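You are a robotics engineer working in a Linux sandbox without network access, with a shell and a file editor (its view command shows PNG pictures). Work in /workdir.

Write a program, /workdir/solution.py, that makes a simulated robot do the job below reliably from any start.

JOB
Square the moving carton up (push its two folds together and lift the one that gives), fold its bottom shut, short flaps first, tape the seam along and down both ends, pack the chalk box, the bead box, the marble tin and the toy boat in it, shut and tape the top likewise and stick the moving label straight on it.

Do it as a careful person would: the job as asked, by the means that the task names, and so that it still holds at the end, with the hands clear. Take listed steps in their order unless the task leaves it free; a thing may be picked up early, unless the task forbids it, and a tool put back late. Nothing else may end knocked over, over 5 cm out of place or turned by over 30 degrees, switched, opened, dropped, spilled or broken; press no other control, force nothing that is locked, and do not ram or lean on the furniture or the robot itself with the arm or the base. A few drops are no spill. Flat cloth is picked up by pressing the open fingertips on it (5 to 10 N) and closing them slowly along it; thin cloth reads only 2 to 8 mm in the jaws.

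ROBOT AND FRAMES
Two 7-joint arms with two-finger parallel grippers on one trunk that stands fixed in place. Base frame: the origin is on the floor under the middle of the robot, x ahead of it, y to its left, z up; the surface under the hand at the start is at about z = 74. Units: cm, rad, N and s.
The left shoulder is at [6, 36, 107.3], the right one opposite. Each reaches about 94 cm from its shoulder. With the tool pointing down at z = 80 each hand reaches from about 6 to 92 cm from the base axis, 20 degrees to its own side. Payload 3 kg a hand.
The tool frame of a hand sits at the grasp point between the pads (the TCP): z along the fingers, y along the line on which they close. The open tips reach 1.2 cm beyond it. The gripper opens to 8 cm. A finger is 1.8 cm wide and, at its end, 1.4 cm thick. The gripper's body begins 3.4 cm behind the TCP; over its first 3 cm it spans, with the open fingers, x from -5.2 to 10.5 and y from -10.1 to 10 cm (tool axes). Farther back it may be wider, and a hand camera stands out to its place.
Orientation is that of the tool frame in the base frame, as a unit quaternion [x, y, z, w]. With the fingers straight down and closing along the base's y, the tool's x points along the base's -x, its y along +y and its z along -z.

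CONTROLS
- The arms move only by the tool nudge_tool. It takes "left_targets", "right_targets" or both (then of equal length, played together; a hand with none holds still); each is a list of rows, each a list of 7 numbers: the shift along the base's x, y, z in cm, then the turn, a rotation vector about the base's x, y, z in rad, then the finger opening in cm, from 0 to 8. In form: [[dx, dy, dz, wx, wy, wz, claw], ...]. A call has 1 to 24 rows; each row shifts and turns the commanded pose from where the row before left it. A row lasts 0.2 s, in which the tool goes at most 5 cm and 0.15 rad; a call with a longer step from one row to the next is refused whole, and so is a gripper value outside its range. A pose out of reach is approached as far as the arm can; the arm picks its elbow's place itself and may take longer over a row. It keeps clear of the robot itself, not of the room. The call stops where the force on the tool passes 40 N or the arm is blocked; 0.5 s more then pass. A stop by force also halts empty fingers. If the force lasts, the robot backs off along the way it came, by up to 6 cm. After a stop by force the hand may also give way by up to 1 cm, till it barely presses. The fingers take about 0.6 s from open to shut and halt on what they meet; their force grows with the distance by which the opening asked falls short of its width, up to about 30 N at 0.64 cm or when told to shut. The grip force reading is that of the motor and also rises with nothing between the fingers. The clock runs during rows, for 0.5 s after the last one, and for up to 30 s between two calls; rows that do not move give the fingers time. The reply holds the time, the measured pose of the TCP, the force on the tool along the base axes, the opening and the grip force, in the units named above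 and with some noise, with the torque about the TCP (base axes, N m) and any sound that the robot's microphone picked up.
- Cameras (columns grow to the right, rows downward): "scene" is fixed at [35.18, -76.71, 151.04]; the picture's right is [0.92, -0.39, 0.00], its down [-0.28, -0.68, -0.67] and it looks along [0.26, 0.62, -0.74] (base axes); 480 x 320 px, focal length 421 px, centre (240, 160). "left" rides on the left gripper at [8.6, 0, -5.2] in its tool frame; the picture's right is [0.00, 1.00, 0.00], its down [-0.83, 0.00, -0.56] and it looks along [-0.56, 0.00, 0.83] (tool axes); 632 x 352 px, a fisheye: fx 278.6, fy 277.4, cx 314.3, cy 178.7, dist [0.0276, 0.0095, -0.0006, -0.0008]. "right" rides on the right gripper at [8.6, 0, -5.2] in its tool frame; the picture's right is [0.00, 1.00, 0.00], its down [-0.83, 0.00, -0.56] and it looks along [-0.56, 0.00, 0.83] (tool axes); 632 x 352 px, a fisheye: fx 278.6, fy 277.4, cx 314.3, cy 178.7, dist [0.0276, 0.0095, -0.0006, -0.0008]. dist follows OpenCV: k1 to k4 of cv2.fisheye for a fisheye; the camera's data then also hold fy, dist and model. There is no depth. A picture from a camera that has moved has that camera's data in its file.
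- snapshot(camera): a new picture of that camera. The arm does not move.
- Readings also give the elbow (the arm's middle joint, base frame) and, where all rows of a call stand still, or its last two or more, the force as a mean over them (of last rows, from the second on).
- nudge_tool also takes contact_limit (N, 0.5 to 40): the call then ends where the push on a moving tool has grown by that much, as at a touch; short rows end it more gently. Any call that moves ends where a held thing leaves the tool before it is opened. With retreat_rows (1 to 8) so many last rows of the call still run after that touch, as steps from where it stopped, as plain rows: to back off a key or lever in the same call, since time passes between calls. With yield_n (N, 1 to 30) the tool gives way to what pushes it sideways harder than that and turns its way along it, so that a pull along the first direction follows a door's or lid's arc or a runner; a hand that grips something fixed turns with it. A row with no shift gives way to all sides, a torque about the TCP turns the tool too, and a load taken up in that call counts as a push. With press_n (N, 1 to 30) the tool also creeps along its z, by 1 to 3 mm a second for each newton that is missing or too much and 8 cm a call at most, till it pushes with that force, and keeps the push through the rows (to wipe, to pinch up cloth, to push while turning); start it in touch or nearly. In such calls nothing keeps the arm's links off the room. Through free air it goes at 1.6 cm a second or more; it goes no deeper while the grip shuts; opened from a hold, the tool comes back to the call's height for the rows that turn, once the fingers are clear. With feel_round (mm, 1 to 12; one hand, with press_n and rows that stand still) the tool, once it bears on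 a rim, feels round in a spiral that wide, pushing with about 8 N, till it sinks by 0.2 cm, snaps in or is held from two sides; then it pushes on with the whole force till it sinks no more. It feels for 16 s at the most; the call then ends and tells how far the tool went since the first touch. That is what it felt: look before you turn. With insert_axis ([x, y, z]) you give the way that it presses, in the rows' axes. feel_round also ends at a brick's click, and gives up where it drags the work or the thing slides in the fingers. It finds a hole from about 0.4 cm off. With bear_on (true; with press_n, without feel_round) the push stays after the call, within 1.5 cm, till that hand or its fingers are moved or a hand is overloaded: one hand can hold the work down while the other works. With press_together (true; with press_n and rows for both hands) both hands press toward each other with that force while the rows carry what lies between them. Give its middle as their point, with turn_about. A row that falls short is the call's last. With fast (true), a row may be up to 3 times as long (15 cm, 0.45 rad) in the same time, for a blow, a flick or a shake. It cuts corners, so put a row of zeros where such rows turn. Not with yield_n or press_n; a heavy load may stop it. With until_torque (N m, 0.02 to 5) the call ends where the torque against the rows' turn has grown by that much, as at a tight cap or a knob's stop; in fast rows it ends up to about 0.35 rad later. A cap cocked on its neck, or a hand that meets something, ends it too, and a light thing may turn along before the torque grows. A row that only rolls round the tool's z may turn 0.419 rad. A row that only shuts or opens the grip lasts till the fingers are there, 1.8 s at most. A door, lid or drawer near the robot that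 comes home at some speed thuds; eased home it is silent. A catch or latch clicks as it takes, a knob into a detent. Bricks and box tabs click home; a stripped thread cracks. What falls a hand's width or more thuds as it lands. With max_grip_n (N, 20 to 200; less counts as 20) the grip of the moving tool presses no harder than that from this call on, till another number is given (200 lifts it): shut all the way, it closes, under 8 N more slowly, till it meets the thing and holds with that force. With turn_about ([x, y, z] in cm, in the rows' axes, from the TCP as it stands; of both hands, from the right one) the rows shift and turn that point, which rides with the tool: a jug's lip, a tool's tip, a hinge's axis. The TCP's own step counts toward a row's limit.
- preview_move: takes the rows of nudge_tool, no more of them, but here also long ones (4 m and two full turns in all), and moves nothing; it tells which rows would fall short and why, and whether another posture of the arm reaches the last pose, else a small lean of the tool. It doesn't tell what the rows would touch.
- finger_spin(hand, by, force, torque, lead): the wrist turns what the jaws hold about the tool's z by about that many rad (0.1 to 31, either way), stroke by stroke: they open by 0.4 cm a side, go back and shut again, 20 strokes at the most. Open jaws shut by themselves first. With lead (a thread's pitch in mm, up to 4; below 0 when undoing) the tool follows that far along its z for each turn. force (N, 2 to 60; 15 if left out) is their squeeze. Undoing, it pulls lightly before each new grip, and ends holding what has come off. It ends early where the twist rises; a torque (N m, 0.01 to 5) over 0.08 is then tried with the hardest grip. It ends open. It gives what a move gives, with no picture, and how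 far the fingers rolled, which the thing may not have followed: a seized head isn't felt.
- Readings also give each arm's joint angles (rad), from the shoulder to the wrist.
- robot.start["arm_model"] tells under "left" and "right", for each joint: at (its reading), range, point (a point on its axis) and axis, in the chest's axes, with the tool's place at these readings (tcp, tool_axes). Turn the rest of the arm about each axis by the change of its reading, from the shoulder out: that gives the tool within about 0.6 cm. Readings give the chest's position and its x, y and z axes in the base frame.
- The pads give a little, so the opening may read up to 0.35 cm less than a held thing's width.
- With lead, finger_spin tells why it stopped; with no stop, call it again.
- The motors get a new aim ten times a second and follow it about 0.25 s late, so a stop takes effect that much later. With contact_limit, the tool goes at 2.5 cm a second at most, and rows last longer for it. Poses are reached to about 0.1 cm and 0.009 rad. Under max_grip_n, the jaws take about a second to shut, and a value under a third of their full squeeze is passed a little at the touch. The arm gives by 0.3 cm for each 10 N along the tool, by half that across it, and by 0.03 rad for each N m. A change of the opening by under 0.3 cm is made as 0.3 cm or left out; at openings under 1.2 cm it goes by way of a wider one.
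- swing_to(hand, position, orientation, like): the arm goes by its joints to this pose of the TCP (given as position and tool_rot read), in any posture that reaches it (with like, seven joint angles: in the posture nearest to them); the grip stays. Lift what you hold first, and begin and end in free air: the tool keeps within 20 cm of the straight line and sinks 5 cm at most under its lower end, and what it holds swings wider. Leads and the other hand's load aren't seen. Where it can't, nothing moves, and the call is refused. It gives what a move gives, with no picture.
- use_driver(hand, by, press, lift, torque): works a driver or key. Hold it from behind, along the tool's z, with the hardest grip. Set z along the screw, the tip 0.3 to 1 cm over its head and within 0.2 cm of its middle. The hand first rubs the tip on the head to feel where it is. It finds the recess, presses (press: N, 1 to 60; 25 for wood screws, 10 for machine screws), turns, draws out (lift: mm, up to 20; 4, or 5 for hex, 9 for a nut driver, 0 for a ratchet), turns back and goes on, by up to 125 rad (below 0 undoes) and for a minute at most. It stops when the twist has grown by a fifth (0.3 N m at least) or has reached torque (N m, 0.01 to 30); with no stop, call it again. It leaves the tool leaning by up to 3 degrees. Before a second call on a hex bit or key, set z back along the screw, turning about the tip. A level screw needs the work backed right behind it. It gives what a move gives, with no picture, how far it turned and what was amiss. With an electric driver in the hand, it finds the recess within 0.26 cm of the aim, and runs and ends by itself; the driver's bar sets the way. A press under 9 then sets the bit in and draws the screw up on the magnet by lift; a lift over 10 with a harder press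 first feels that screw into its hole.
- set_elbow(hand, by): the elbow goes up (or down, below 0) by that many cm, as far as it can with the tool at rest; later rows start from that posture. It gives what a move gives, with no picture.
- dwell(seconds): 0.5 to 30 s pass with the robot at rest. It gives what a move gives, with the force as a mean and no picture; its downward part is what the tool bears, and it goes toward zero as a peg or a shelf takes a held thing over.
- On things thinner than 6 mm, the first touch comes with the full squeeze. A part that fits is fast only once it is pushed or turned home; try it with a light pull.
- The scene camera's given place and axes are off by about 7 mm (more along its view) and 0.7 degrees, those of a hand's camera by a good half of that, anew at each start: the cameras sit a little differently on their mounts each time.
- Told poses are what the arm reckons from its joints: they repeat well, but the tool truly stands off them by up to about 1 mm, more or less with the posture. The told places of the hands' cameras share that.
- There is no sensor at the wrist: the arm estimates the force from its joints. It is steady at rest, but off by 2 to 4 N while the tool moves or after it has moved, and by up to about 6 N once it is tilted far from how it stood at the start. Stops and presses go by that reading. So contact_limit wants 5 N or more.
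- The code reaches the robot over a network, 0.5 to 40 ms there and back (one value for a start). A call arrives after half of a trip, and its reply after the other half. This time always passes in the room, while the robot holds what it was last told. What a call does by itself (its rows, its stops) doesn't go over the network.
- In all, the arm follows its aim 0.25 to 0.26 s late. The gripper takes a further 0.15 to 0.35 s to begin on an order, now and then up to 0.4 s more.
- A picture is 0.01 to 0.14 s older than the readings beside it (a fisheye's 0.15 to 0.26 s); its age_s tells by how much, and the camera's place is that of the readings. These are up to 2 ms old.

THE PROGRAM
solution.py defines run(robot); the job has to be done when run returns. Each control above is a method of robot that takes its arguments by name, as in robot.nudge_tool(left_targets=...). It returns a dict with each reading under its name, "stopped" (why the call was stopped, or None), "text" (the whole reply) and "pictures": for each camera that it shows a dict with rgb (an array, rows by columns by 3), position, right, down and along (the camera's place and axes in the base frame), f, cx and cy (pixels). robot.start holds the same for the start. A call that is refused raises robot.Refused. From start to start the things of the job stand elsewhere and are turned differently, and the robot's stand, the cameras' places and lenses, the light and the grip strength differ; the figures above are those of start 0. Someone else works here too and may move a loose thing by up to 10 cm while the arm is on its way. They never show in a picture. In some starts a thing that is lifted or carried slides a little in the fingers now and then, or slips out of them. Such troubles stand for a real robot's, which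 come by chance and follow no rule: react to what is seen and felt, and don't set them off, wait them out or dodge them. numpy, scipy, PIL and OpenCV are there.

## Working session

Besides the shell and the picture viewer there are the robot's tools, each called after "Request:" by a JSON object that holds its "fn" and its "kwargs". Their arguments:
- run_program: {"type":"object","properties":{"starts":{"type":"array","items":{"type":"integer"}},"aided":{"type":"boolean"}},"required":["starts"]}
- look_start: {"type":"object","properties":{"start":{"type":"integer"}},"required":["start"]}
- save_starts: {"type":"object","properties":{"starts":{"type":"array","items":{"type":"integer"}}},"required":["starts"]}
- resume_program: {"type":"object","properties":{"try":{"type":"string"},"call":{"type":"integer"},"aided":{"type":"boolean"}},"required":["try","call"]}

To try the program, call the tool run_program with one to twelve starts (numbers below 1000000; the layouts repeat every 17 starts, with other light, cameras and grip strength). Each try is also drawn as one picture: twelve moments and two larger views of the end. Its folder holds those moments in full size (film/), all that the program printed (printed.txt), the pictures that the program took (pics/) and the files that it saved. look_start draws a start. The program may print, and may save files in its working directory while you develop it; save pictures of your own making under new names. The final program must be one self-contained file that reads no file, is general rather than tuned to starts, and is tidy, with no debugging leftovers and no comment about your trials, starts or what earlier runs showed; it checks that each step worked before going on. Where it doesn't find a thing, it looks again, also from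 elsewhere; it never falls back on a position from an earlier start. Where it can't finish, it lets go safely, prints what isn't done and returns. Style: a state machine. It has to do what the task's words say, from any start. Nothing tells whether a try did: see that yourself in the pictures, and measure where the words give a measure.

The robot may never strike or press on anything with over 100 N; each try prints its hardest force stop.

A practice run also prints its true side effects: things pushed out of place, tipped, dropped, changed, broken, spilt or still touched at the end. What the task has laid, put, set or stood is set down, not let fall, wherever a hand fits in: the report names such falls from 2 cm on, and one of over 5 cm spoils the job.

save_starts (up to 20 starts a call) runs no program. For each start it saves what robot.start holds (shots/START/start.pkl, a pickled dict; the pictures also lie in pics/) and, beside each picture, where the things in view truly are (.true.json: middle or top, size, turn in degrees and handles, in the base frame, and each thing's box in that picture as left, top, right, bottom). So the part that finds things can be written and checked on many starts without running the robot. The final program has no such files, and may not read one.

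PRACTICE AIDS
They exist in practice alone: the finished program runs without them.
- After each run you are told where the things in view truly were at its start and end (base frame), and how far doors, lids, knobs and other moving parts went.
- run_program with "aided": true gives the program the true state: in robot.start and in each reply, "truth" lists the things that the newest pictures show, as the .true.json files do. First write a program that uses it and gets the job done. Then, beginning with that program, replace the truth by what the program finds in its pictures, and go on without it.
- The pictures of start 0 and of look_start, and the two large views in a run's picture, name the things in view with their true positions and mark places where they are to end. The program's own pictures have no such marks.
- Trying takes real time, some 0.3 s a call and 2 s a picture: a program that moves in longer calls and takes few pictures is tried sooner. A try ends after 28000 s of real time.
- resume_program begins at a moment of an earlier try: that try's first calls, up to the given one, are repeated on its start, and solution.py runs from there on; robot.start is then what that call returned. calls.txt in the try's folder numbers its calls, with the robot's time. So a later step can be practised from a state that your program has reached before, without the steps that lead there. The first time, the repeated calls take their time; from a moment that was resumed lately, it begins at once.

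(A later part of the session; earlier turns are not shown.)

Request:
{"fn": "run_program", "kwargs": {"starts": [1051,1052,1053,1054,1055,1056,1057,1058,1059,1060,1061,1063]}}

```text
start 1051: the program ran to its end; ended at 740 s after 580 calls; force stops 0; side effects: none; picture: runs/106_start1051/film.png
truly, at the start (base frame, cm): moving carton middle [60.6, -2.2, 74.2], turned -93.0 degrees; chalk box middle [52.5, 17.3, 76.4], turned -3.0 degrees; moving carton inside top [56.1, -2.0, 81.8], turned -93.0 degrees; bead box middle [73.5, 26.0, 76.8], turned -3.0 degrees; marble tin middle [63.3, 25.6, 76.8], turned -90.0 degrees; toy boat middle [68.1, 17.0, 77.0], turned -4.0 degrees; moving label middle [70.8, -53.4, 82.6], turned -94.0 degrees; small yellow play board middle [62.0, 27.0, 74.5], turned -90.0 degrees; moving carton back bottom flap middle [50.8, -16.7, 75.1], turned to 0.0 degrees (shut 90.0, open 0.0); moving carton back wall middle [59.7, -17.2, 75.1], turned to 178.0 degrees (shut 90.0, open 0.0); moving carton right bottom flap middle [51.0, -20.2, 74.4], turned to -0.0 degrees (shut 90.0, open 0.0); tennis ball middle [86.6, 39.7, 77.3], turned 93.0 degrees; moving carton right wall middle [59.5, -20.7, 74.4], turned to 2.0 degrees (shut 90.0, open 0.0); moving carton front bottom flap middle [51.7, -1.7, 74.2], turned to 0.0 degrees (shut 90.0, open 0.0); moving carton back top flap middle [68.6, -17.7, 75.1], turned to 0.0 degrees (shut 90.0, open 0.0); moving carton left bottom flap middle [52.3, 1.7, 74.8], turned to 0.0 degrees (shut 90.0, open 0.0)
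truly, at the end (base frame, cm): moving carton middle [64.4, -7.2, 79.2], turned -61.0 degrees; moving label middle [55.2, -13.2, 84.5], turned 30.0 degrees; moving carton left top flap middle [54.4, -4.7, 83.9], turned to 89.8 degrees (shut 90.0, open 0.0); moving carton right top flap middle [61.4, -17.7, 83.9], turned to 89.9 degrees (shut 90.0, open 0.0); moving carton front top flap middle [61.1, -9.1, 84.3], turned to 90.2 degrees (shut 90.0, open 0.0); moving carton back top flap middle [54.7, -13.4, 84.3], turned to 90.1 degrees (shut 90.0, open 0.0); moving carton left wall middle [52.4, -1.5, 79.2], turned to 87.6 degrees (shut 90.0, open 0.0); moving carton right wall middle [63.3, -21.0, 79.2], turned to 87.6 degrees (shut 90.0, open 0.0); moving carton back wall middle [51.3, -15.2, 79.2], turned to 92.4 degrees (shut 90.0, open 0.0); red tape gun middle [64.5, -36.5, 78.0], turned -5.0 degrees; small brown play board middle [64.4, -45.1, 74.5], turned -94.0 degrees; label feeder middle [73.4, -53.6, 78.8], turned -94.0 degrees
truly, parts that move: moving carton back bottom flap turns from 90 (shut) to 0 (open) degrees: 0 at the start, -27 to 90.3 on the way, 90 at the end; moving carton back wall turns from 90 (shut) to 0 (open) degrees: 178 at the start, 78.9 to 178 on the way, 92.4 at the end; moving carton right bottom flap turns from 90 (shut) to 0 (open) degrees: -0 at the start, -1.4 to 96.7 on the way, 89.7 at the end; moving carton right wall turns from 90 (shut) to 0 (open) degrees: 2 at the start, 2 to 101.1 on the way, 87.6 at the end; moving carton front bottom flap turns from 90 (shut) to 0 (open) degrees: 0 at the start, -28.8 to 90.3 on the way, 90 at the end; moving carton back top flap turns from 90 (shut) to 0 (open) degrees: 0 at the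 start, -126.8 to 90.3 on the way, 90.1 at the end; moving carton left bottom flap turns from 90 (shut) to 0 (open) degrees: 0 at the start, -1.5 to 96.8 on the way, 89.7 at the end; moving carton left wall turns from 90 (shut) to 0 (open) degrees: 2 at the start, 2 to 101.1 on the way, 87.6 at the end

start 1052: the program ran to its end; ended at 732 s after 573 calls; force stops 0; side effects: none; picture: runs/106_start1052/film.png
truly, at the start (base frame, cm): moving carton middle [61.0, 2.5, 74.2], turned -90.0 degrees; chalk box middle [51.3, 43.5, 76.4], turned -89.0 degrees; moving carton inside top [56.5, 2.5, 81.8], turned -90.0 degrees; bead box middle [61.5, 23.2, 76.8], turned -89.0 degrees; marble tin middle [60.4, 33.3, 76.8], turned -176.0 degrees; toy boat middle [52.1, 27.9, 77.0], turned -90.0 degrees; moving label middle [71.2, -46.3, 82.6], turned -86.0 degrees; moving carton back bottom flap middle [52.1, -12.5, 75.1], turned to 0.0 degrees (shut 90.0, open 0.0); moving carton back wall middle [61.0, -12.5, 75.1], turned to 178.0 degrees (shut 90.0, open 0.0); moving carton front bottom flap middle [52.1, 2.5, 74.2], turned to 0.0 degrees (shut 90.0, open 0.0); moving carton left bottom flap middle [52.5, 6.0, 74.8], turned to 0.0 degrees (shut 90.0, open 0.0); moving carton back top flap middle [69.9, -12.5, 75.1], turned to 0.0 degrees (shut 90.0, open 0.0); moving carton left wall middle [61.0, 6.0, 74.8], turned to 2.0 degrees (shut 90.0, open 0.0); red tape gun middle [62.8, -30.6, 78.0], turned 4.0 degrees; moving carton front top flap middle [69.9, 2.5, 74.2], turned to 0.0 degrees (shut 90.0, open 0.0); moving carton left top flap middle [69.5, 6.0, 74.8], turned to 0.0 degrees (shut 90.0, open 0.0)
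truly, at the end (base frame, cm): moving carton middle [64.5, -1.3, 79.2], turned -55.0 degrees; moving label middle [55.6, -8.1, 84.5], turned 35.0 degrees; moving carton left top flap middle [54.2, 0.2, 83.9], turned to 89.8 degrees (shut 90.0, open 0.0); moving carton right top flap middle [62.4, -12.1, 83.9], turned to 89.9 degrees (shut 90.0, open 0.0); moving carton back top flap middle [55.3, -8.4, 84.3], turned to 90.1 degrees (shut 90.0, open 0.0); moving carton front top flap middle [61.3, -3.5, 84.3], turned to 90.2 degrees (shut 90.0, open 0.0); moving carton left wall middle [51.9, 3.2, 79.2], turned to 87.7 degrees (shut 90.0, open 0.0); moving carton right wall middle [64.7, -15.2, 79.2], turned to 87.7 degrees (shut 90.0, open 0.0); moving carton back wall middle [52.2, -10.6, 79.2], turned to 92.3 degrees (shut 90.0, open 0.0); red tape gun middle [62.5, -30.6, 78.0], turned 4.0 degrees; small brown play board middle [63.6, -39.1, 74.5], turned -86.0 degrees; moving carton leaflet middle [94.4, 2.3, 87.3], turned -81.0 degrees; label feeder middle [73.8, -46.1, 78.8], turned -86.0 degrees
truly, parts that move: moving carton back bottom flap turns from 90 (shut) to 0 (open) degrees: 0 at the start, -27.6 to 90.1 on the way, 90 at the end; moving carton back wall turns from 90 (shut) to 0 (open) degrees: 178 at the start, 75.5 to 178 on the way, 92.3 at the end; moving carton front bottom flap turns from 90 (shut) to 0 (open) degrees: 0 at the start, -27.6 to 90.1 on the way, 90 at the end; moving carton left bottom flap turns from 90 (shut) to 0 (open) degrees: 0 at the start, 0 to 96.1 on the way, 89.7 at the end; moving carton back top flap turns from 90 (shut) to 0 (open) degrees: 0 at the start, -127 to 90.3 on the way, 90.1 at the end; moving carton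 left wall turns from 90 (shut) to 0 (open) degrees: 2 at the start, 2 to 104.5 on the way, 87.7 at the end; moving carton front top flap turns from 90 (shut) to 0 (open) degrees: 0 at the start, -123.1 to 90.3 on the way, 90.2 at the end; moving carton left top flap turns from 90 (shut) to 0 (open) degrees: 0 at the start, -122.1 to 91.8 on the way, 89.8 at the end

start 1053: the program ran to its end; ended at 746 s after 571 calls; force stops 0; side effects: none; picture: runs/106_start1053/film.png
truly, at the start (base frame, cm): moving carton middle [56.5, 13.8, 74.2], turned -81.0 degrees; chalk box middle [52.4, 35.2, 76.4], turned -3.0 degrees; moving carton inside top [52.1, 13.2, 81.8], turned -81.0 degrees; bead box middle [73.3, 44.0, 76.8], turned -3.0 degrees; marble tin middle [63.1, 43.6, 76.8], turned -90.0 degrees; toy boat middle [68.0, 35.0, 77.0], turned -4.0 degrees; moving label middle [69.0, -36.6, 82.6], turned -90.0 degrees; moving carton back top flap middle [67.6, 0.4, 75.1], turned to 0.0 degrees (shut 90.0, open 0.0); red tape gun middle [61.8, -20.3, 78.0], turned 0.0 degrees; moving carton back wall middle [58.9, -1.0, 75.1], turned to 178.0 degrees (shut 90.0, open 0.0); moving carton back bottom flap middle [50.1, -2.3, 75.1], turned to 0.0 degrees (shut 90.0, open 0.0); moving carton front top flap middle [65.3, 15.2, 74.2], turned to 0.0 degrees (shut 90.0, open 0.0); moving carton left top flap middle [64.4, 18.6, 74.8], turned to 0.0 degrees (shut 90.0, open 0.0); small brown play board middle [62.0, -28.8, 74.5], turned -90.0 degrees; moving carton left wall middle [56.0, 17.3, 74.8], turned to 2.0 degrees (shut 90.0, open 0.0); label feeder middle [71.6, -36.6, 78.8], turned -90.0 degrees
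truly, at the end (base frame, cm): moving carton middle [63.6, 8.6, 79.2], turned -49.0 degrees; moving label middle [55.7, 0.8, 84.5], turned 41.0 degrees; moving carton right top flap middle [62.8, -2.3, 83.9], turned to 89.8 degrees (shut 90.0, open 0.0); moving carton left top flap middle [53.3, 9.0, 83.9], turned to 89.8 degrees (shut 90.0, open 0.0); moving carton back top flap middle [55.3, 0.5, 84.3], turned to 90.1 degrees (shut 90.0, open 0.0); moving carton front top flap middle [60.7, 6.1, 84.3], turned to 90.2 degrees (shut 90.0, open 0.0); moving carton right wall middle [65.4, -5.1, 79.2], turned to 87.5 degrees (shut 90.0, open 0.0); moving carton left wall middle [50.6, 11.7, 79.2], turned to 87.5 degrees (shut 90.0, open 0.0); moving carton back wall middle [52.5, -2.0, 79.2], turned to 92.5 degrees (shut 90.0, open 0.0); red tape gun middle [61.7, -20.2, 78.0], turned 1.0 degrees; small brown play board middle [62.0, -28.8, 74.5], turned -90.0 degrees; label feeder middle [71.6, -36.6, 78.8], turned -90.0 degrees
truly, parts that move: moving carton back top flap turns from 90 (shut) to 0 (open) degrees: 0 at the start, -125.7 to 90.3 on the way, 90.1 at the end; moving carton back wall turns from 90 (shut) to 0 (open) degrees: 178 at the start, 76 to 178 on the way, 92.5 at the end; moving carton back bottom flap turns from 90 (shut) to 0 (open) degrees: 0 at the start, -27.4 to 90.1 on the way, 90 at the end; moving carton front top flap turns from 90 (shut) to 0 (open) degrees: 0 at the start, -122.6 to 90.3 on the way, 90.2 at the end; moving carton left top flap turns from 90 (shut) to 0 (open) degrees: 0 at the start, -123.7 to 92.9 on the way, 89.8 at the end; moving carton left wall turns from 90 (shut) to 0 (open) degrees: 2 at the start, 2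 to 104 on the way, 87.5 at the end; moving carton front bottom flap turns from 90 (shut) to 0 (open) degrees: 0 at the start, -28 to 90.1 on the way, 90 at the end; moving carton left bottom flap turns from 90 (shut) to 0 (open) degrees: 0 at the start, -1.1 to 95.2 on the way, 89.7 at the end
In take_toy: the toy boat is no longer where it was

start 1054: the program ran to its end; ended at 741 s after 575 calls; force stops 0; side effects: none; picture: runs/106_start1054/film.png
truly, at the start (base frame, cm): moving carton middle [61.4, -2.2, 74.2], turned -95.0 degrees; chalk box middle [51.7, 17.0, 76.4], turned -4.0 degrees; moving carton inside top [56.9, -1.8, 81.8], turned -95.0 degrees; bead box middle [72.8, 25.5, 76.8], turned -4.0 degrees; marble tin middle [62.6, 25.2, 76.8], turned -91.0 degrees; toy boat middle [67.3, 16.6, 77.0], turned -5.0 degrees; moving label middle [68.9, -52.4, 82.6], turned -91.0 degrees; small yellow play board middle [61.4, 26.6, 74.5], turned -91.0 degrees; red tape gun middle [62.2, -35.9, 78.0], turned -1.0 degrees; moving carton back wall middle [60.0, -17.1, 75.1], turned to 178.0 degrees (shut 90.0, open 0.0); moving carton back top flap middle [68.8, -18.0, 75.1], turned to 0.0 degrees (shut 90.0, open 0.0); moving carton back bottom flap middle [51.1, -16.3, 75.1], turned to 0.0 degrees (shut 90.0, open 0.0); small brown play board middle [62.1, -44.4, 74.5], turned -91.0 degrees; tennis ball middle [86.0, 42.9, 77.3], turned 94.0 degrees; moving carton left wall middle [61.7, 1.3, 74.8], turned to 2.0 degrees (shut 90.0, open 0.0); moving carton front top flap middle [70.2, -3.1, 74.2], turned to 0.0 degrees (shut 90.0, open 0.0)
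truly, at the end (base frame, cm): moving carton middle [64.3, -7.7, 79.2], turned -61.0 degrees; moving label middle [54.8, -13.4, 84.5], turned 29.0 degrees; moving carton left top flap middle [54.3, -5.2, 83.9], turned to 89.9 degrees (shut 90.0, open 0.0); moving carton right top flap middle [61.2, -18.2, 83.9], turned to 89.9 degrees (shut 90.0, open 0.0); moving carton front top flap middle [61.0, -9.5, 84.3], turned to 90.2 degrees (shut 90.0, open 0.0); moving carton back top flap middle [54.5, -13.8, 84.3], turned to 90.1 degrees (shut 90.0, open 0.0); moving carton left wall middle [52.3, -1.9, 79.2], turned to 87.4 degrees (shut 90.0, open 0.0); moving carton right wall middle [63.2, -21.5, 79.2], turned to 87.4 degrees (shut 90.0, open 0.0); moving carton back wall middle [51.2, -15.7, 79.2], turned to 92.6 degrees (shut 90.0, open 0.0); red tape gun middle [62.0, -36.1, 78.0], turned -1.0 degrees; small brown play board middle [62.2, -44.4, 74.5], turned -91.0 degrees; label feeder middle [71.6, -52.5, 78.8], turned -91.0 degrees; moving carton leaflet middle [97.1, -12.1, 87.3], turned -85.0 degrees
truly, parts that move: moving carton back wall turns from 90 (shut) to 0 (open) degrees: 178 at the start, 81.9 to 178 on the way, 92.6 at the end; moving carton back top flap turns from 90 (shut) to 0 (open) degrees: 0 at the start, -125.8 to 90.3 on the way, 90.1 at the end; moving carton back bottom flap turns from 90 (shut) to 0 (open) degrees: 0 at the start, -28.6 to 90.3 on the way, 90 at the end; moving carton left wall turns from 90 (shut) to 0 (open) degrees: 2 at the start, 2 to 98.1 on the way, 87.4 at the end; moving carton front top flap turns from 90 (shut) to 0 (open) degrees: 0 at the start, -122.9 to 90.3 on the way, 90.2 at the end; moving carton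 left top flap turns from 90 (shut) to 0 (open) degrees: 0 at the start, -122.5 to 91.6 on the way, 89.9 at the end; moving carton front bottom flap turns from 90 (shut) to 0 (open) degrees: 0 at the start, -27.2 to 90.3 on the way, 90 at the end; moving carton left bottom flap turns from 90 (shut) to 0 (open) degrees: 0 at the start, -1.4 to 96.6 on the way, 89.7 at the end

start 1055: the program ran to its end; ended at 705 s after 551 calls; force stops 0; side effects: none; picture: runs/106_start1055/film.png
truly, at the start (base frame, cm): moving carton middle [67.8, -7.0, 74.2], turned -84.0 degrees; chalk box middle [78.0, 14.8, 76.4], turned 77.0 degrees; moving carton inside top [63.4, -7.5, 81.8], turned -84.0 degrees; bead box middle [72.9, 36.9, 76.8], turned 77.0 degrees; marble tin middle [71.6, 26.8, 76.8], turned -10.0 degrees; toy boat middle [80.9, 30.1, 77.0], turned 76.0 degrees; moving label middle [80.7, -57.9, 82.6], turned -90.0 degrees; moving carton back bottom flap middle [60.5, -22.9, 75.1], turned to 0.0 degrees (shut 90.0, open 0.0); moving carton front bottom flap middle [59.0, -8.0, 74.2], turned to 0.0 degrees (shut 90.0, open 0.0); moving carton left bottom flap middle [59.0, -4.4, 74.8], turned to 0.0 degrees (shut 90.0, open 0.0); moving carton back wall middle [69.4, -22.0, 75.1], turned to 178.0 degrees (shut 90.0, open 0.0); moving carton left wall middle [67.5, -3.6, 74.8], turned to 2.0 degrees (shut 90.0, open 0.0); small yellow play board middle [70.0, 25.8, 74.5], turned -10.0 degrees; moving carton back top flap middle [78.2, -21.0, 75.1], turned to 0.0 degrees (shut 90.0, open 0.0); moving carton front top flap middle [76.7, -6.1, 74.2], turned to 0.0 degrees (shut 90.0, open 0.0); moving carton left top flap middle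 [75.9, -2.7, 74.8], turned to 0.0 degrees (shut 90.0, open 0.0)
truly, at the end (base frame, cm): moving carton middle [70.7, -7.5, 79.2], turned -64.0 degrees; moving label middle [61.2, -13.1, 84.5], turned 26.0 degrees; moving carton right top flap middle [67.0, -17.9, 83.9], turned to 89.8 degrees (shut 90.0, open 0.0); moving carton left top flap middle [60.8, -4.5, 83.9], turned to 89.8 degrees (shut 90.0, open 0.0); moving carton back top flap middle [60.6, -13.2, 84.3], turned to 90.0 degrees (shut 90.0, open 0.0); moving carton front top flap middle [67.2, -9.2, 84.3], turned to 90.1 degrees (shut 90.0, open 0.0); moving carton right wall middle [68.9, -21.2, 79.2], turned to 87.4 degrees (shut 90.0, open 0.0); moving carton left wall middle [59.0, -1.2, 79.2], turned to 87.4 degrees (shut 90.0, open 0.0); moving carton back wall middle [57.2, -14.9, 79.3], turned to 92.6 degrees (shut 90.0, open 0.0); red tape gun middle [73.1, -41.0, 78.0], turned 1.0 degrees; small brown play board middle [73.8, -50.1, 74.5], turned -90.0 degrees; small yellow play board middle [70.1, 26.0, 74.5], turned -9.0 degrees
truly, parts that move: moving carton back bottom flap turns from 90 (shut) to 0 (open) degrees: 0 at the start, -27.8 to 90.3 on the way, 89.9 at the end; moving carton front bottom flap turns from 90 (shut) to 0 (open) degrees: 0 at the start, -27.7 to 90.3 on the way, 89.9 at the end; moving carton left bottom flap turns from 90 (shut) to 0 (open) degrees: 0 at the start, 0 to 95.5 on the way, 89.7 at the end; moving carton back wall turns from 90 (shut) to 0 (open) degrees: 178 at the start, 77.3 to 178 on the way, 92.6 at the end; moving carton left wall turns from 90 (shut) to 0 (open) degrees: 2 at the start, 2 to 102.7 on the way, 87.4 at the end; moving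 carton back top flap turns from 90 (shut) to 0 (open) degrees: 0 at the start, -127.9 to 90.2 on the way, 90 at the end; moving carton front top flap turns from 90 (shut) to 0 (open) degrees: 0 at the start, -122.1 to 90.3 on the way, 90.1 at the end; moving carton left top flap turns from 90 (shut) to 0 (open) degrees: 0 at the start, -123.6 to 91.6 on the way, 89.8 at the end

start 1056: the program ran to its end; ended at 747 s after 582 calls; force stops 0; side effects: none; picture: runs/106_start1056/film.png
truly, at the start (base frame, cm): moving carton middle [48.2, 5.6, 74.2], turned -72.0 degrees; chalk box middle [42.5, 29.0, 76.4], turned -4.0 degrees; moving carton inside top [43.9, 4.2, 81.8], turned -72.0 degrees; bead box middle [63.6, 37.4, 76.8], turned -4.0 degrees; marble tin middle [53.4, 37.1, 76.8], turned -91.0 degrees; toy boat middle [58.1, 28.5, 77.0], turned -5.0 degrees; moving label middle [63.1, -44.9, 82.6], turned -87.0 degrees; small yellow play board middle [52.1, 38.6, 74.5], turned -91.0 degrees; moving carton back wall middle [52.8, -8.7, 75.1], turned to 178.0 degrees (shut 90.0, open 0.0); moving carton back top flap middle [61.3, -5.9, 75.1], turned to 0.0 degrees (shut 90.0, open 0.0); moving carton back bottom flap middle [44.4, -11.4, 75.1], turned to 0.0 degrees (shut 90.0, open 0.0); red tape gun middle [55.0, -29.0, 78.0], turned 3.0 degrees; moving carton front top flap middle [56.6, 8.3, 74.2], turned to 0.0 degrees (shut 90.0, open 0.0); tennis ball middle [77.0, 51.8, 77.3], turned 83.0 degrees; moving carton left wall middle [47.1, 8.9, 74.8], turned to 2.0 degrees (shut 90.0, open 0.0); moving carton left top flap middle [55.2, 11.6, 74.8], turned to 0.0 degrees (shut 90.0, open 0.0)
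truly, at the end (base frame, cm): moving carton middle [64.5, 1.0, 79.2], turned -54.0 degrees; moving label middle [55.9, -5.8, 84.7], turned 37.0 degrees; moving carton left top flap middle [54.2, 2.3, 84.0], turned to 89.8 degrees (shut 90.0, open 0.0); moving carton right top flap middle [62.7, -9.8, 84.0], turned to 89.8 degrees (shut 90.0, open 0.0); moving carton back top flap middle [55.6, -6.3, 84.5], turned to 90.1 degrees (shut 90.0, open 0.0); moving carton front top flap middle [61.4, -1.2, 84.4], turned to 90.2 degrees (shut 90.0, open 0.0); moving carton left wall middle [51.8, 5.2, 79.4], turned to 87.7 degrees (shut 90.0, open 0.0); moving carton right wall middle [65.0, -12.8, 79.4], turned to 87.7 degrees (shut 90.0, open 0.0); moving carton back wall middle [52.4, -8.6, 79.5], turned to 92.3 degrees (shut 90.0, open 0.0); red tape gun middle [54.5, -28.7, 78.0], turned 3.0 degrees; moving carton leaflet middle [92.0, 5.7, 87.3], turned -98.0 degrees; small brown play board middle [55.6, -37.5, 74.5], turned -87.0 degrees; label feeder middle [65.7, -44.8, 78.8], turned -87.0 degrees
truly, parts that move: moving carton back wall turns from 90 (shut) to 0 (open) degrees: 178 at the start, 74.8 to 178 on the way, 92.3 at the end; moving carton back top flap turns from 90 (shut) to 0 (open) degrees: 0 at the start, -127.8 to 90.3 on the way, 90.1 at the end; moving carton back bottom flap turns from 90 (shut) to 0 (open) degrees: 0 at the start, -25.3 to 89.1 on the way, 89.1 at the end; moving carton front top flap turns from 90 (shut) to 0 (open) degrees: 0 at the start, -125.9 to 90.3 on the way, 90.2 at the end; moving carton left wall turns from 90 (shut) to 0 (open) degrees: 2 at the start, 2 to 105.2 on the way, 87.7 at the end; moving carton left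 top flap turns from 90 (shut) to 0 (open) degrees: 0 at the start, -125.4 to 103.3 on the way, 89.8 at the end; moving carton front bottom flap turns from 90 (shut) to 0 (open) degrees: 0 at the start, -24.4 to 89.1 on the way, 89.1 at the end; moving carton left bottom flap turns from 90 (shut) to 0 (open) degrees: 0 at the start, -1.4 to 91.9 on the way, 89.7 at the end

start 1057: the program ran to its end; ended at 749 s after 573 calls; force stops 0; side effects: none; picture: runs/106_start1057/film.png
truly, at the start (base frame, cm): chalk box middle [52.5, 32.3, 76.4], turned -3.0 degrees; moving carton inside top [61.1, 13.5, 81.8], turned -96.0 degrees; bead box middle [73.5, 41.0, 76.8], turned -3.0 degrees; marble tin middle [63.3, 40.6, 76.8], turned -90.0 degrees; toy boat middle [68.1, 32.0, 77.0], turned -4.0 degrees; moving label middle [70.0, -37.1, 82.6], turned -92.0 degrees; moving carton back wall middle [64.1, -1.9, 75.1], turned to 178.0 degrees (shut 90.0, open 0.0); moving carton back bottom flap middle [55.2, -1.0, 75.1], turned to 0.0 degrees (shut 90.0, open 0.0); moving carton back top flap middle [72.9, -2.7, 75.1], turned to 0.0 degrees (shut 90.0, open 0.0); red tape gun middle [63.5, -20.5, 78.0], turned -2.0 degrees; moving carton left bottom flap middle [57.4, 17.4, 74.8], turned to 0.0 degrees (shut 90.0, open 0.0); small yellow play board middle [62.0, 42.0, 74.5], turned -90.0 degrees; moving carton front bottom flap middle [56.7, 13.9, 74.2], turned to 0.0 degrees (shut 90.0, open 0.0); moving carton left wall middle [65.9, 16.6, 74.8], turned to 2.0 degrees (shut 90.0, open 0.0); moving carton front top flap middle [74.4, 12.2, 74.2], turned to 0.0 degrees (shut 90.0, open 0.0); moving carton left top flap middle [74.3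, 15.7, 74.8], turned to 0.0 degrees (shut 90.0, open 0.0)
truly, at the end (base frame, cm): moving carton middle [63.6, 9.0, 79.2], turned -49.0 degrees; moving label middle [55.4, 1.5, 84.5], turned 41.0 degrees; moving carton right top flap middle [62.7, -1.9, 83.9], turned to 89.7 degrees (shut 90.0, open 0.0); moving carton left top flap middle [53.3, 9.4, 83.9], turned to 89.7 degrees (shut 90.0, open 0.0); moving carton back top flap middle [55.3, 1.0, 84.3], turned to 90.0 degrees (shut 90.0, open 0.0); moving carton front top flap middle [60.7, 6.5, 84.3], turned to 90.0 degrees (shut 90.0, open 0.0); moving carton right wall middle [65.3, -4.7, 79.2], turned to 87.6 degrees (shut 90.0, open 0.0); moving carton left wall middle [50.7, 12.2, 79.2], turned to 87.6 degrees (shut 90.0, open 0.0); moving carton back wall middle [52.4, -1.5, 79.2], turned to 92.4 degrees (shut 90.0, open 0.0); red tape gun middle [63.1, -20.4, 78.0], turned -2.0 degrees; small brown play board middle [63.3, -29.1, 74.5], turned -92.0 degrees; moving carton leaflet middle [93.7, 16.0, 87.3], turned -89.0 degrees; label feeder middle [72.6, -37.2, 78.8], turned -92.0 degrees
truly, parts that move: moving carton back wall turns from 90 (shut) to 0 (open) degrees: 178 at the start, 82 to 178 on the way, 92.4 at the end; moving carton back bottom flap turns from 90 (shut) to 0 (open) degrees: 0 at the start, -24.9 to 90.3 on the way, 90 at the end; moving carton back top flap turns from 90 (shut) to 0 (open) degrees: 0 at the start, -125.2 to 90.1 on the way, 90 at the end; moving carton left bottom flap turns from 90 (shut) to 0 (open) degrees: 0 at the start, -1.5 to 91.4 on the way, 89.7 at the end; moving carton front bottom flap turns from 90 (shut) to 0 (open) degrees: 0 at the start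, -25.1 to 90.3 on the way, 90 at the end; moving carton left wall turns from 90 (shut) to 0 (open) degrees: 2 at the start, 2 to 98 on the way, 87.6 at the end; moving carton front top flap turns from 90 (shut) to 0 (open) degrees: 0 at the start, -123.4 to 90.1 on the way, 90 at the end; moving carton left top flap turns from 90 (shut) to 0 (open) degrees: 0 at the start, -123.8 to 99.6 on the way, 89.7 at the end

start 1058: the program ran to its end; ended at 719 s after 562 calls; force stops 0; side effects: none; picture: runs/106_start1058/film.png
truly, at the start (base frame, cm): moving carton middle [56.8, 9.7, 74.2], turned -86.0 degrees; chalk box middle [46.0, 53.0, 76.4], turned -101.0 degrees; moving carton inside top [52.3, 9.4, 81.8], turned -86.0 degrees; bead box middle [51.9, 31.0, 76.8], turned -101.0 degrees; marble tin middle [52.8, 41.2, 76.8], turned 172.0 degrees; toy boat middle [43.7, 37.6, 77.0], turned -102.0 degrees; moving label middle [66.0, -41.4, 82.6], turned -87.0 degrees; small yellow play board middle [54.4, 42.3, 74.5], turned 172.0 degrees; moving carton back bottom flap middle [49.1, -5.9, 75.1], turned to 0.0 degrees (shut 90.0, open 0.0); moving carton right bottom flap middle [49.7, -9.4, 74.4], turned to -0.0 degrees (shut 90.0, open 0.0); moving carton back wall middle [57.9, -5.2, 75.1], turned to 178.0 degrees (shut 90.0, open 0.0); moving carton front bottom flap middle [47.9, 9.0, 74.2], turned to 0.0 degrees (shut 90.0, open 0.0); moving carton right wall middle [58.2, -8.8, 74.4], turned to 2.0 degrees (shut 90.0, open 0.0); moving carton left bottom flap middle [48.1, 12.6, 74.8], turned to 0.0 degrees (shut 90.0, open 0.0); moving carton left wall middle [56.5, 13.2, 74.8], turned to 2.0 degrees (shut 90.0, open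 0.0); red tape gun middle [58.0, -25.5, 78.0], turned 3.0 degrees
truly, at the end (base frame, cm): moving carton middle [64.0, 3.5, 79.2], turned -53.0 degrees; moving label middle [55.5, -3.5, 84.5], turned 38.0 degrees; moving carton right top flap middle [62.5, -7.4, 83.9], turned to 89.8 degrees (shut 90.0, open 0.0); moving carton left top flap middle [53.8, 4.5, 83.9], turned to 89.8 degrees (shut 90.0, open 0.0); moving carton back top flap middle [55.2, -4.0, 84.3], turned to 90.1 degrees (shut 90.0, open 0.0); moving carton front top flap middle [61.0, 1.2, 84.3], turned to 90.2 degrees (shut 90.0, open 0.0); moving carton right wall middle [64.9, -10.3, 79.2], turned to 87.6 degrees (shut 90.0, open 0.0); moving carton left wall middle [51.3, 7.5, 79.2], turned to 87.6 degrees (shut 90.0, open 0.0); moving carton back wall middle [52.2, -6.3, 79.2], turned to 92.4 degrees (shut 90.0, open 0.0); red tape gun middle [57.8, -25.5, 78.0], turned 4.0 degrees; small brown play board middle [58.6, -34.0, 74.5], turned -87.0 degrees; moving carton leaflet middle [95.7, 3.6, 87.3], turned -88.0 degrees; label feeder middle [68.6, -41.2, 78.8], turned -87.0 degrees
truly, parts that move: moving carton back bottom flap turns from 90 (shut) to 0 (open) degrees: 0 at the start, -28.4 to 90 on the way, 90 at the end; moving carton right bottom flap turns from 90 (shut) to 0 (open) degrees: -0 at the start, -1.4 to 96.2 on the way, 89.7 at the end; moving carton back wall turns from 90 (shut) to 0 (open) degrees: 178 at the start, 76.6 to 178 on the way, 92.4 at the end; moving carton front bottom flap turns from 90 (shut) to 0 (open) degrees: 0 at the start, -26.8 to 90 on the way, 90 at the end; moving carton right wall turns from 90 (shut) to 0 (open) degrees: 2 at the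 start, 2 to 103.4 on the way, 87.6 at the end; moving carton left bottom flap turns from 90 (shut) to 0 (open) degrees: 0 at the start, 0 to 95.8 on the way, 89.7 at the end; moving carton left wall turns from 90 (shut) to 0 (open) degrees: 2 at the start, 2 to 103.4 on the way, 87.6 at the end; moving carton back top flap turns from 90 (shut) to 0 (open) degrees: 0 at the start, -126.5 to 90.3 on the way, 90.1 at the end

start 1059: the program ran to its end; ended at 734 s after 566 calls; force stops 0; side effects: none; picture: runs/106_start1059/film.png
truly, at the start (base frame, cm): moving carton middle [53.4, -5.2, 74.2], turned -92.0 degrees; chalk box middle [66.4, 39.9, 76.4], turned 172.0 degrees; moving carton inside top [48.9, -5.1, 81.8], turned -92.0 degrees; bead box middle [44.7, 33.2, 76.8], turned 172.0 degrees; marble tin middle [54.9, 32.6, 76.8], turned 85.0 degrees; toy boat middle [50.9, 41.6, 77.0], turned 171.0 degrees; moving label middle [63.4, -58.9, 82.6], turned -91.0 degrees; moving carton back wall middle [52.9, -20.2, 75.1], turned to 178.0 degrees (shut 90.0, open 0.0); moving carton back bottom flap middle [44.1, -19.9, 75.1], turned to 0.0 degrees (shut 90.0, open 0.0); moving carton back top flap middle [61.8, -20.5, 75.1], turned to 0.0 degrees (shut 90.0, open 0.0); small yellow play board middle [56.1, 31.1, 74.5], turned 85.0 degrees; moving carton front bottom flap middle [44.5, -5.0, 74.2], turned to 0.0 degrees (shut 90.0, open 0.0); moving carton left wall middle [53.5, -1.7, 74.8], turned to 2.0 degrees (shut 90.0, open 0.0); moving carton front top flap middle [62.2, -5.5, 74.2], turned to 0.0 degrees (shut 90.0, open 0.0); red tape gun middle [56.6, -42.4, 78.0], turned -1.0 degrees; moving carton left bottom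 flap middle [45.0, -1.5, 74.8], turned to 0.0 degrees (shut 90.0, open 0.0)
truly, at the end (base frame, cm): moving carton middle [64.9, -5.8, 79.2], turned -58.0 degrees; moving label middle [55.9, -12.3, 84.5], turned 32.0 degrees; moving carton left top flap middle [54.7, -3.8, 83.9], turned to 89.8 degrees (shut 90.0, open 0.0); moving carton right top flap middle [62.3, -16.5, 83.9], turned to 89.8 degrees (shut 90.0, open 0.0); moving carton front top flap middle [61.6, -7.8, 84.3], turned to 90.2 degrees (shut 90.0, open 0.0); moving carton back top flap middle [55.4, -12.5, 84.3], turned to 90.1 degrees (shut 90.0, open 0.0); moving carton left wall middle [52.6, -0.7, 79.2], turned to 87.4 degrees (shut 90.0, open 0.0); moving carton right wall middle [64.5, -19.6, 79.2], turned to 87.4 degrees (shut 90.0, open 0.0); moving carton back wall middle [52.2, -14.5, 79.2], turned to 92.6 degrees (shut 90.0, open 0.0); red tape gun middle [56.5, -43.0, 78.0], turned -1.0 degrees; moving carton leaflet middle [97.2, -5.1, 87.3], turned -78.0 degrees
truly, parts that move: moving carton back wall turns from 90 (shut) to 0 (open) degrees: 178 at the start, 85 to 178 on the way, 92.6 at the end; moving carton back bottom flap turns from 90 (shut) to 0 (open) degrees: 0 at the start, -27.8 to 90.3 on the way, 90 at the end; moving carton back top flap turns from 90 (shut) to 0 (open) degrees: 0 at the start, -126.3 to 90.3 on the way, 90.1 at the end; moving carton front bottom flap turns from 90 (shut) to 0 (open) degrees: 0 at the start, -28.2 to 90.3 on the way, 90 at the end; moving carton left wall turns from 90 (shut) to 0 (open) degrees: 2 at the start, 2 to 95 on the way, 87.4 at the end; moving carton front top flap turns from 90 (shut) to 0 (open) degrees: 0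 at the start, -123 to 90.3 on the way, 90.2 at the end; moving carton left bottom flap turns from 90 (shut) to 0 (open) degrees: 0 at the start, -0.9 to 97.4 on the way, 89.7 at the end; moving carton left top flap turns from 90 (shut) to 0 (open) degrees: 0 at the start, -123.3 to 93 on the way, 89.8 at the end

start 1060: the program ran to its end; ended at 765 s after 602 calls; force stops 0; side effects: none; picture: runs/106_start1060/film.png
truly, at the start (base frame, cm): moving carton middle [63.3, 2.5, 74.2], turned -69.0 degrees; chalk box middle [57.5, 22.3, 76.4], turned -3.0 degrees; moving carton inside top [59.1, 0.8, 81.8], turned -69.0 degrees; bead box middle [78.5, 31.0, 76.8], turned -3.0 degrees; marble tin middle [68.3, 30.6, 76.8], turned -90.0 degrees; toy boat middle [73.1, 22.0, 77.0], turned -4.0 degrees; moving label middle [74.2, -50.4, 82.6], turned -92.0 degrees; moving carton back bottom flap middle [60.5, -14.7, 75.1], turned to 0.0 degrees (shut 90.0, open 0.0); moving carton back wall middle [68.7, -11.5, 75.1], turned to 178.0 degrees (shut 90.0, open 0.0); small yellow play board middle [67.0, 32.0, 74.5], turned -90.0 degrees; moving carton front bottom flap middle [55.0, -0.8, 74.2], turned to 0.0 degrees (shut 90.0, open 0.0); moving carton left bottom flap middle [54.1, 2.6, 74.8], turned to 0.0 degrees (shut 90.0, open 0.0); red tape gun middle [67.6, -33.8, 78.0], turned -2.0 degrees; moving carton back top flap middle [77.0, -8.3, 75.1], turned to 0.0 degrees (shut 90.0, open 0.0); moving carton left wall middle [62.0, 5.7, 74.8], turned to 2.0 degrees (shut 90.0, open 0.0); moving carton left top flap middle [69.9, 8.8, 74.8], turned to 0.0 degrees (shut 90.0, open 0.0)
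truly, at the end (base frame, cm): moving carton middle [64.2, -3.9, 79.2], turned -58.0 degrees; moving label middle [55.2, -10.4, 84.5], turned 33.0 degrees; moving carton left top flap middle [54.1, -2.0, 83.9], turned to 89.8 degrees (shut 90.0, open 0.0); moving carton right top flap middle [61.7, -14.6, 83.9], turned to 89.9 degrees (shut 90.0, open 0.0); moving carton front top flap middle [61.0, -5.9, 84.3], turned to 90.2 degrees (shut 90.0, open 0.0); moving carton back top flap middle [54.8, -10.6, 84.3], turned to 90.1 degrees (shut 90.0, open 0.0); moving carton left wall middle [51.9, 1.2, 79.2], turned to 87.5 degrees (shut 90.0, open 0.0); moving carton right wall middle [63.9, -17.7, 79.2], turned to 87.5 degrees (shut 90.0, open 0.0); moving carton back wall middle [51.6, -12.6, 79.2], turned to 92.5 degrees (shut 90.0, open 0.0); red tape gun middle [67.0, -33.8, 78.0], turned -2.0 degrees; small brown play board middle [67.5, -42.3, 74.5], turned -92.0 degrees; label feeder middle [76.8, -50.4, 78.8], turned -92.0 degrees
truly, parts that move: moving carton back bottom flap turns from 90 (shut) to 0 (open) degrees: 0 at the start, -26.8 to 90.3 on the way, 90 at the end; moving carton back wall turns from 90 (shut) to 0 (open) degrees: 178 at the start, 77.6 to 178 on the way, 92.5 at the end; moving carton front bottom flap turns from 90 (shut) to 0 (open) degrees: 0 at the start, -28.7 to 90.3 on the way, 90 at the end; moving carton left bottom flap turns from 90 (shut) to 0 (open) degrees: 0 at the start, -0.4 to 97 on the way, 89.7 at the end; moving carton back top flap turns from 90 (shut) to 0 (open) degrees: 0 at the start, -126.6 to 90.3 on the way, 90.1 at the end; moving carton left wall turns from 90 (shut) to 0 (open) degrees: 2 at the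 start, 2 to 102.4 on the way, 87.5 at the end; moving carton left top flap turns from 90 (shut) to 0 (open) degrees: 0 at the start, -122.4 to 92 on the way, 89.8 at the end; moving carton front top flap turns from 90 (shut) to 0 (open) degrees: 0 at the start, -123 to 90.3 on the way, 90.2 at the end
In take_toy: a move ended early (stopped in row 8 (left hand): the force on the tool changed by as much as was asked; the commanded pose now lies on the row's line, as far along as the tool got)

start 1061: the program ran to its end; ended at 741 s after 576 calls; force stops 0; side effects: none; picture: runs/106_start1061/film.png
truly, at the start (base frame, cm): moving carton middle [47.8, 3.0, 74.2], turned -80.0 degrees; chalk box middle [63.6, 28.8, 76.4], turned 96.0 degrees; moving carton inside top [43.4, 2.3, 81.8], turned -80.0 degrees; bead box middle [51.7, 48.1, 76.8], turned 96.0 degrees; marble tin middle [53.7, 38.1, 76.8], turned 9.0 degrees; toy boat middle [61.4, 44.3, 77.0], turned 95.0 degrees; moving label middle [59.0, -47.7, 82.6], turned -88.0 degrees; small yellow play board middle [52.5, 36.6, 74.5], turned 9.0 degrees; moving carton back bottom flap middle [41.6, -13.2, 75.1], turned to 0.0 degrees (shut 90.0, open 0.0); moving carton front bottom flap middle [39.1, 1.5, 74.2], turned to 0.0 degrees (shut 90.0, open 0.0); moving carton left bottom flap middle [38.8, 5.1, 74.8], turned to 0.0 degrees (shut 90.0, open 0.0); moving carton back wall middle [50.4, -11.7, 75.1], turned to 178.0 degrees (shut 90.0, open 0.0); moving carton left wall middle [47.2, 6.5, 74.8], turned to 2.0 degrees (shut 90.0, open 0.0); moving carton back top flap middle [59.1, -10.2, 75.1], turned to 0.0 degrees (shut 90.0, open 0.0); moving carton front top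 flap middle [56.6, 4.6, 74.2], turned to 0.0 degrees (shut 90.0, open 0.0); moving carton left top flap middle [55.6, 8.0, 74.8], turned to 0.0 degrees (shut 90.0, open 0.0)
truly, at the end (base frame, cm): moving carton middle [64.0, -2.7, 79.2], turned -56.0 degrees; moving label middle [55.1, -9.3, 84.5], turned 34.0 degrees; moving carton left top flap middle [53.8, -1.0, 83.9], turned to 89.7 degrees (shut 90.0, open 0.0); moving carton right top flap middle [61.7, -13.4, 83.9], turned to 89.7 degrees (shut 90.0, open 0.0); moving carton back top flap middle [54.7, -9.6, 84.3], turned to 90.0 degrees (shut 90.0, open 0.0); moving carton front top flap middle [60.8, -4.8, 84.3], turned to 90.0 degrees (shut 90.0, open 0.0); moving carton left wall middle [51.6, 2.1, 79.2], turned to 87.4 degrees (shut 90.0, open 0.0); moving carton right wall middle [64.0, -16.5, 79.2], turned to 87.4 degrees (shut 90.0, open 0.0); moving carton back wall middle [51.6, -11.8, 79.2], turned to 92.6 degrees (shut 90.0, open 0.0); red tape gun middle [51.0, -31.5, 78.0], turned 1.0 degrees; moving carton leaflet middle [82.3, 5.7, 87.3], turned -92.0 degrees; label feeder middle [61.6, -47.6, 78.8], turned -88.0 degrees; small brown play board middle [51.8, -40.1, 74.5], turned -88.0 degrees
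truly, parts that move: moving carton back bottom flap turns from 90 (shut) to 0 (open) degrees: 0 at the start, -28.1 to 90 on the way, 90 at the end; moving carton front bottom flap turns from 90 (shut) to 0 (open) degrees: 0 at the start, -28 to 90 on the way, 90 at the end; moving carton left bottom flap turns from 90 (shut) to 0 (open) degrees: 0 at the start, 0 to 97.5 on the way, 89.7 at the end; moving carton back wall turns from 90 (shut) to 0 (open) degrees: 178 at the start, 85 to 178 on the way, 92.6 at the end; moving carton left wall turns from 90 (shut) to 0 (open) degrees: 2 at the start, 2 to 95 on the way, 87.4 at the end; moving carton back top flap turns from 90 (shut) to 0 (open) degrees: 0 at the start, -126.9 to 90.2 on the way, 90 at the end; moving carton front top flap turns from 90 (shut) to 0 (open) degrees: 0 at the start, -122.4 to 90.2 on the way, 90 at the end; moving carton left top flap turns from 90 (shut) to 0 (open) degrees: 0 at the start, -121.8 to 92.3 on the way, 89.7 at the end

start 1063: the program ran to its end; ended at 736 s after 562 calls; force stops 0; side effects: none; picture: runs/106_start1063/film.png
truly, at the start (base frame, cm): moving carton middle [51.9, -3.8, 74.2], turned -13.0 degrees; chalk box middle [47.4, 18.8, 76.4], turned -3.0 degrees; moving carton inside top [50.9, -8.1, 81.8], turned -13.0 degrees; bead box middle [68.4, 27.4, 76.8], turned -3.0 degrees; marble tin middle [58.2, 27.0, 76.8], turned -90.0 degrees; toy boat middle [63.0, 18.4, 77.0], turned -4.0 degrees; moving label middle [66.9, -53.0, 82.6], turned -90.0 degrees; small yellow play board middle [56.9, 28.4, 74.5], turned -90.0 degrees; red tape gun middle [59.6, -36.8, 78.0], turned 0.0 degrees; tennis ball middle [80.9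, 42.9, 77.3], turned 94.0 degrees; moving carton left top flap middle [50.4, 5.3, 74.8], turned to 0.0 degrees (shut 90.0, open 0.0); moving carton front top flap middle [53.9, 4.9, 74.2], turned to 0.0 degrees (shut 90.0, open 0.0); moving carton back bottom flap middle [64.5, -15.8, 75.1], turned to 0.0 degrees (shut 90.0, open 0.0); small brown play board middle [59.9, -45.3, 74.5], turned -90.0 degrees; moving carton front bottom flap middle [49.9, -12.4, 74.2], turned to 0.0 degrees (shut 90.0, open 0.0); moving carton left bottom flap middle [46.6, -11.2, 74.8], turned to 0.0 degrees (shut 90.0, open 0.0)
truly, at the end (base frame, cm): moving carton middle [64.9, -7.3, 79.2], turned -61.0 degrees; moving label middle [55.4, -13.4, 84.6], turned 29.0 degrees; moving carton left top flap middle [54.9, -4.8, 83.9], turned to 89.7 degrees (shut 90.0, open 0.0); moving carton right top flap middle [61.8, -17.8, 83.9], turned to 89.7 degrees (shut 90.0, open 0.0); moving carton front top flap middle [61.6, -9.2, 84.4], turned to 89.3 degrees (shut 90.0, open 0.0); moving carton back top flap middle [55.2, -13.5, 84.4], turned to 89.2 degrees (shut 90.0, open 0.0); moving carton left wall middle [52.8, -1.6, 79.2], turned to 87.4 degrees (shut 90.0, open 0.0); moving carton right wall middle [63.9, -21.1, 79.2], turned to 87.4 degrees (shut 90.0, open 0.0); moving carton back wall middle [51.8, -15.4, 79.2], turned to 92.6 degrees (shut 90.0, open 0.0); red tape gun middle [59.4, -36.5, 78.0], turned 1.0 degrees; small brown play board middle [59.9, -45.3, 74.5], turned -90.0 degrees; label feeder middle [69.5, -53.0, 78.8], turned -90.0 degrees
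truly, parts that move: moving carton left top flap turns from 90 (shut) to 0 (open) degrees: 0 at the start, -121.6 to 92.3 on the way, 89.7 at the end; moving carton front top flap turns from 90 (shut) to 0 (open) degrees: 0 at the start, -123.6 to 89.4 on the way, 89.3 at the end; moving carton back bottom flap turns from 90 (shut) to 0 (open) degrees: 0 at the start, -27.5 to 90.1 on the way, 90 at the end; moving carton front bottom flap turns from 90 (shut) to 0 (open) degrees: 0 at the start, -27.7 to 90 on the way, 90 at the end; moving carton left bottom flap turns from 90 (shut) to 0 (open) degrees: 0 at the start, -1.5 to 95.4 on the way, 89.7 at the end; moving carton back top flap turns from 90 (shut) to 0 (open) degrees: 0 at the start, -125 to 89.3 on the way, 89.2 at the end; moving carton back wall turns from 90 (shut) to 0 (open) degrees: 178 at the start, 76.4 to 178 on the way, 92.6 at the end; moving carton left wall turns from 90 (shut) to 0 (open) degrees: 2 at the start, 2 to 103.6 on the way, 87.4 at the end
```

```bash
cd /workdir; cat dev/verify.py | head -40; python3 dev/verify.py 106; cat runs/106_*/printed.txt
```

```text
"""verify.py RUN : for final-build runs; the taped bottom (m1) and the finished top (m2), unrolled"""
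exec(open('/workdir/dev/lib.py').read())
M=Rotation.from_matrix(np.array([[0,1,0],[-.83,0,-.56],[-.56,0,.83]]).T).as_matrix()
def pic(f):
    p=json.load(open(f[:-4]+'.json')); p['rgb']=cv2.imread(f)[...,::-1].copy(); return p
def hand(p):
    A=Rotation.from_matrix(np.column_stack([p[k] for k in('right','down','along')])).as_matrix()@M.T
    return np.array(p['position'])-A@vec(8.6,0,-5.2),A,8
def pair(fs,i,C):
    l,r=pic(fs[i]),pic(fs[i+1]); out=[View(C[LEFT],l,hand(l),hand(r)),View(C[RIGHT],r,hand(r),hand(l))]
    out[0].raw,out[1].raw=l['rgb'],r['rgb']; return out,hand(l)[0],hand(r)[0]
def unrolled(fs,i,C,up,name):
    (L,R),l,r=pair(fs,i,C); rim=RIM[up]+CARD
    f=Eyes.locate('carton',partial(standing_carton,up),'card',[L,R],[(*((l+r)/2)[:2],bearing(l-r),90,90,90,90,90)],(3,3,10,10,15,15,15,15),0.3); B=f.place; res=12
    patch=lambda v,P:v.sample(v.raw,v.project(P))
    b=np.arange(8.5,-8.5,-1/res)[:,None,None]; z=np.arange(-7,0,1/res)[None,:,None]; a=np.arange(-11.35,11.35,1/res)[None,:,None]
    row=[patch(R,B(-11.35,0,rim)+b*B.b+z*UP),patch(R,B(0,0,rim)+b*B.b+a[:,:a.shape[1]//2]*B.a),patch(L,B(0,0,rim)+b*B.b+a[:,a.shape[1]//2:]*B.a),patch(L,B(11.35,0,rim)+b*B.b+z[:,::-1]*UP)]
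    im=np.concatenate(row,1).astype(np.float32); im=np.clip(im*150/np.median(im[...,0]),0,255).astype(np.uint8); cv2.putText(im,name,(2,14),0,.5,(255,0,0),2); return im
bot,top,toys=[],[],[]
for d in sorted(glob.glob('runs/%s_start*'%sys.argv[1])):
    fs=[f for f in sorted(glob.glob(d+'/pics/*.png'),key=num) if num(f)>0]; calls=[l.split()[-1] for l in open(d+'/calls.txt')]; C=cams(); pair(fs,0,C); name=d.split('start')[1]
    pairs=[i for i in range(len(fs)-1) if 'left' in fs[i] and num(fs[i+1])==num(fs[i])+1 and 'right' in fs[i+1]]
    try:
        n=calls[:calls.index('set_elbow')].count('snapshot')
        bot.append(unrolled(fs,[i for i in pairs if i<n][-2],C,True,name))
        top.append(unrolled(fs,pairs[-1],C,False,name))
        k=max(i for i in range(len(fs)-3) if 'left' in fs[i] and i>n and i+1 in pairs and i+3 in pairs and i+5 in pairs and i-1 not in pairs)
        im=pic(fs[k])['rgb'][20:300,130:500].copy(); cv2.putText(im,name,(2,14),0,.5,(255,0,0),2); toys.append(im)
    except Exception as e: print(name,repr(e))
show(bot,3,.8); os.rename('tmp/m.png','tmp/m1.png'); show(top,3,.8); os.rename('tmp/m.png','tmp/m2.png'); show(toys,4,.7); os.rename('tmp/m.png','tmp/m3.png')
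In take_toy: the toy boat is no longer where it was
In take_toy: a move ended early (stopped in row 8 (left hand): the force on the tool changed by as much as was asked; the commanded pose now lies on the row's line, as far along as the tool got)
```

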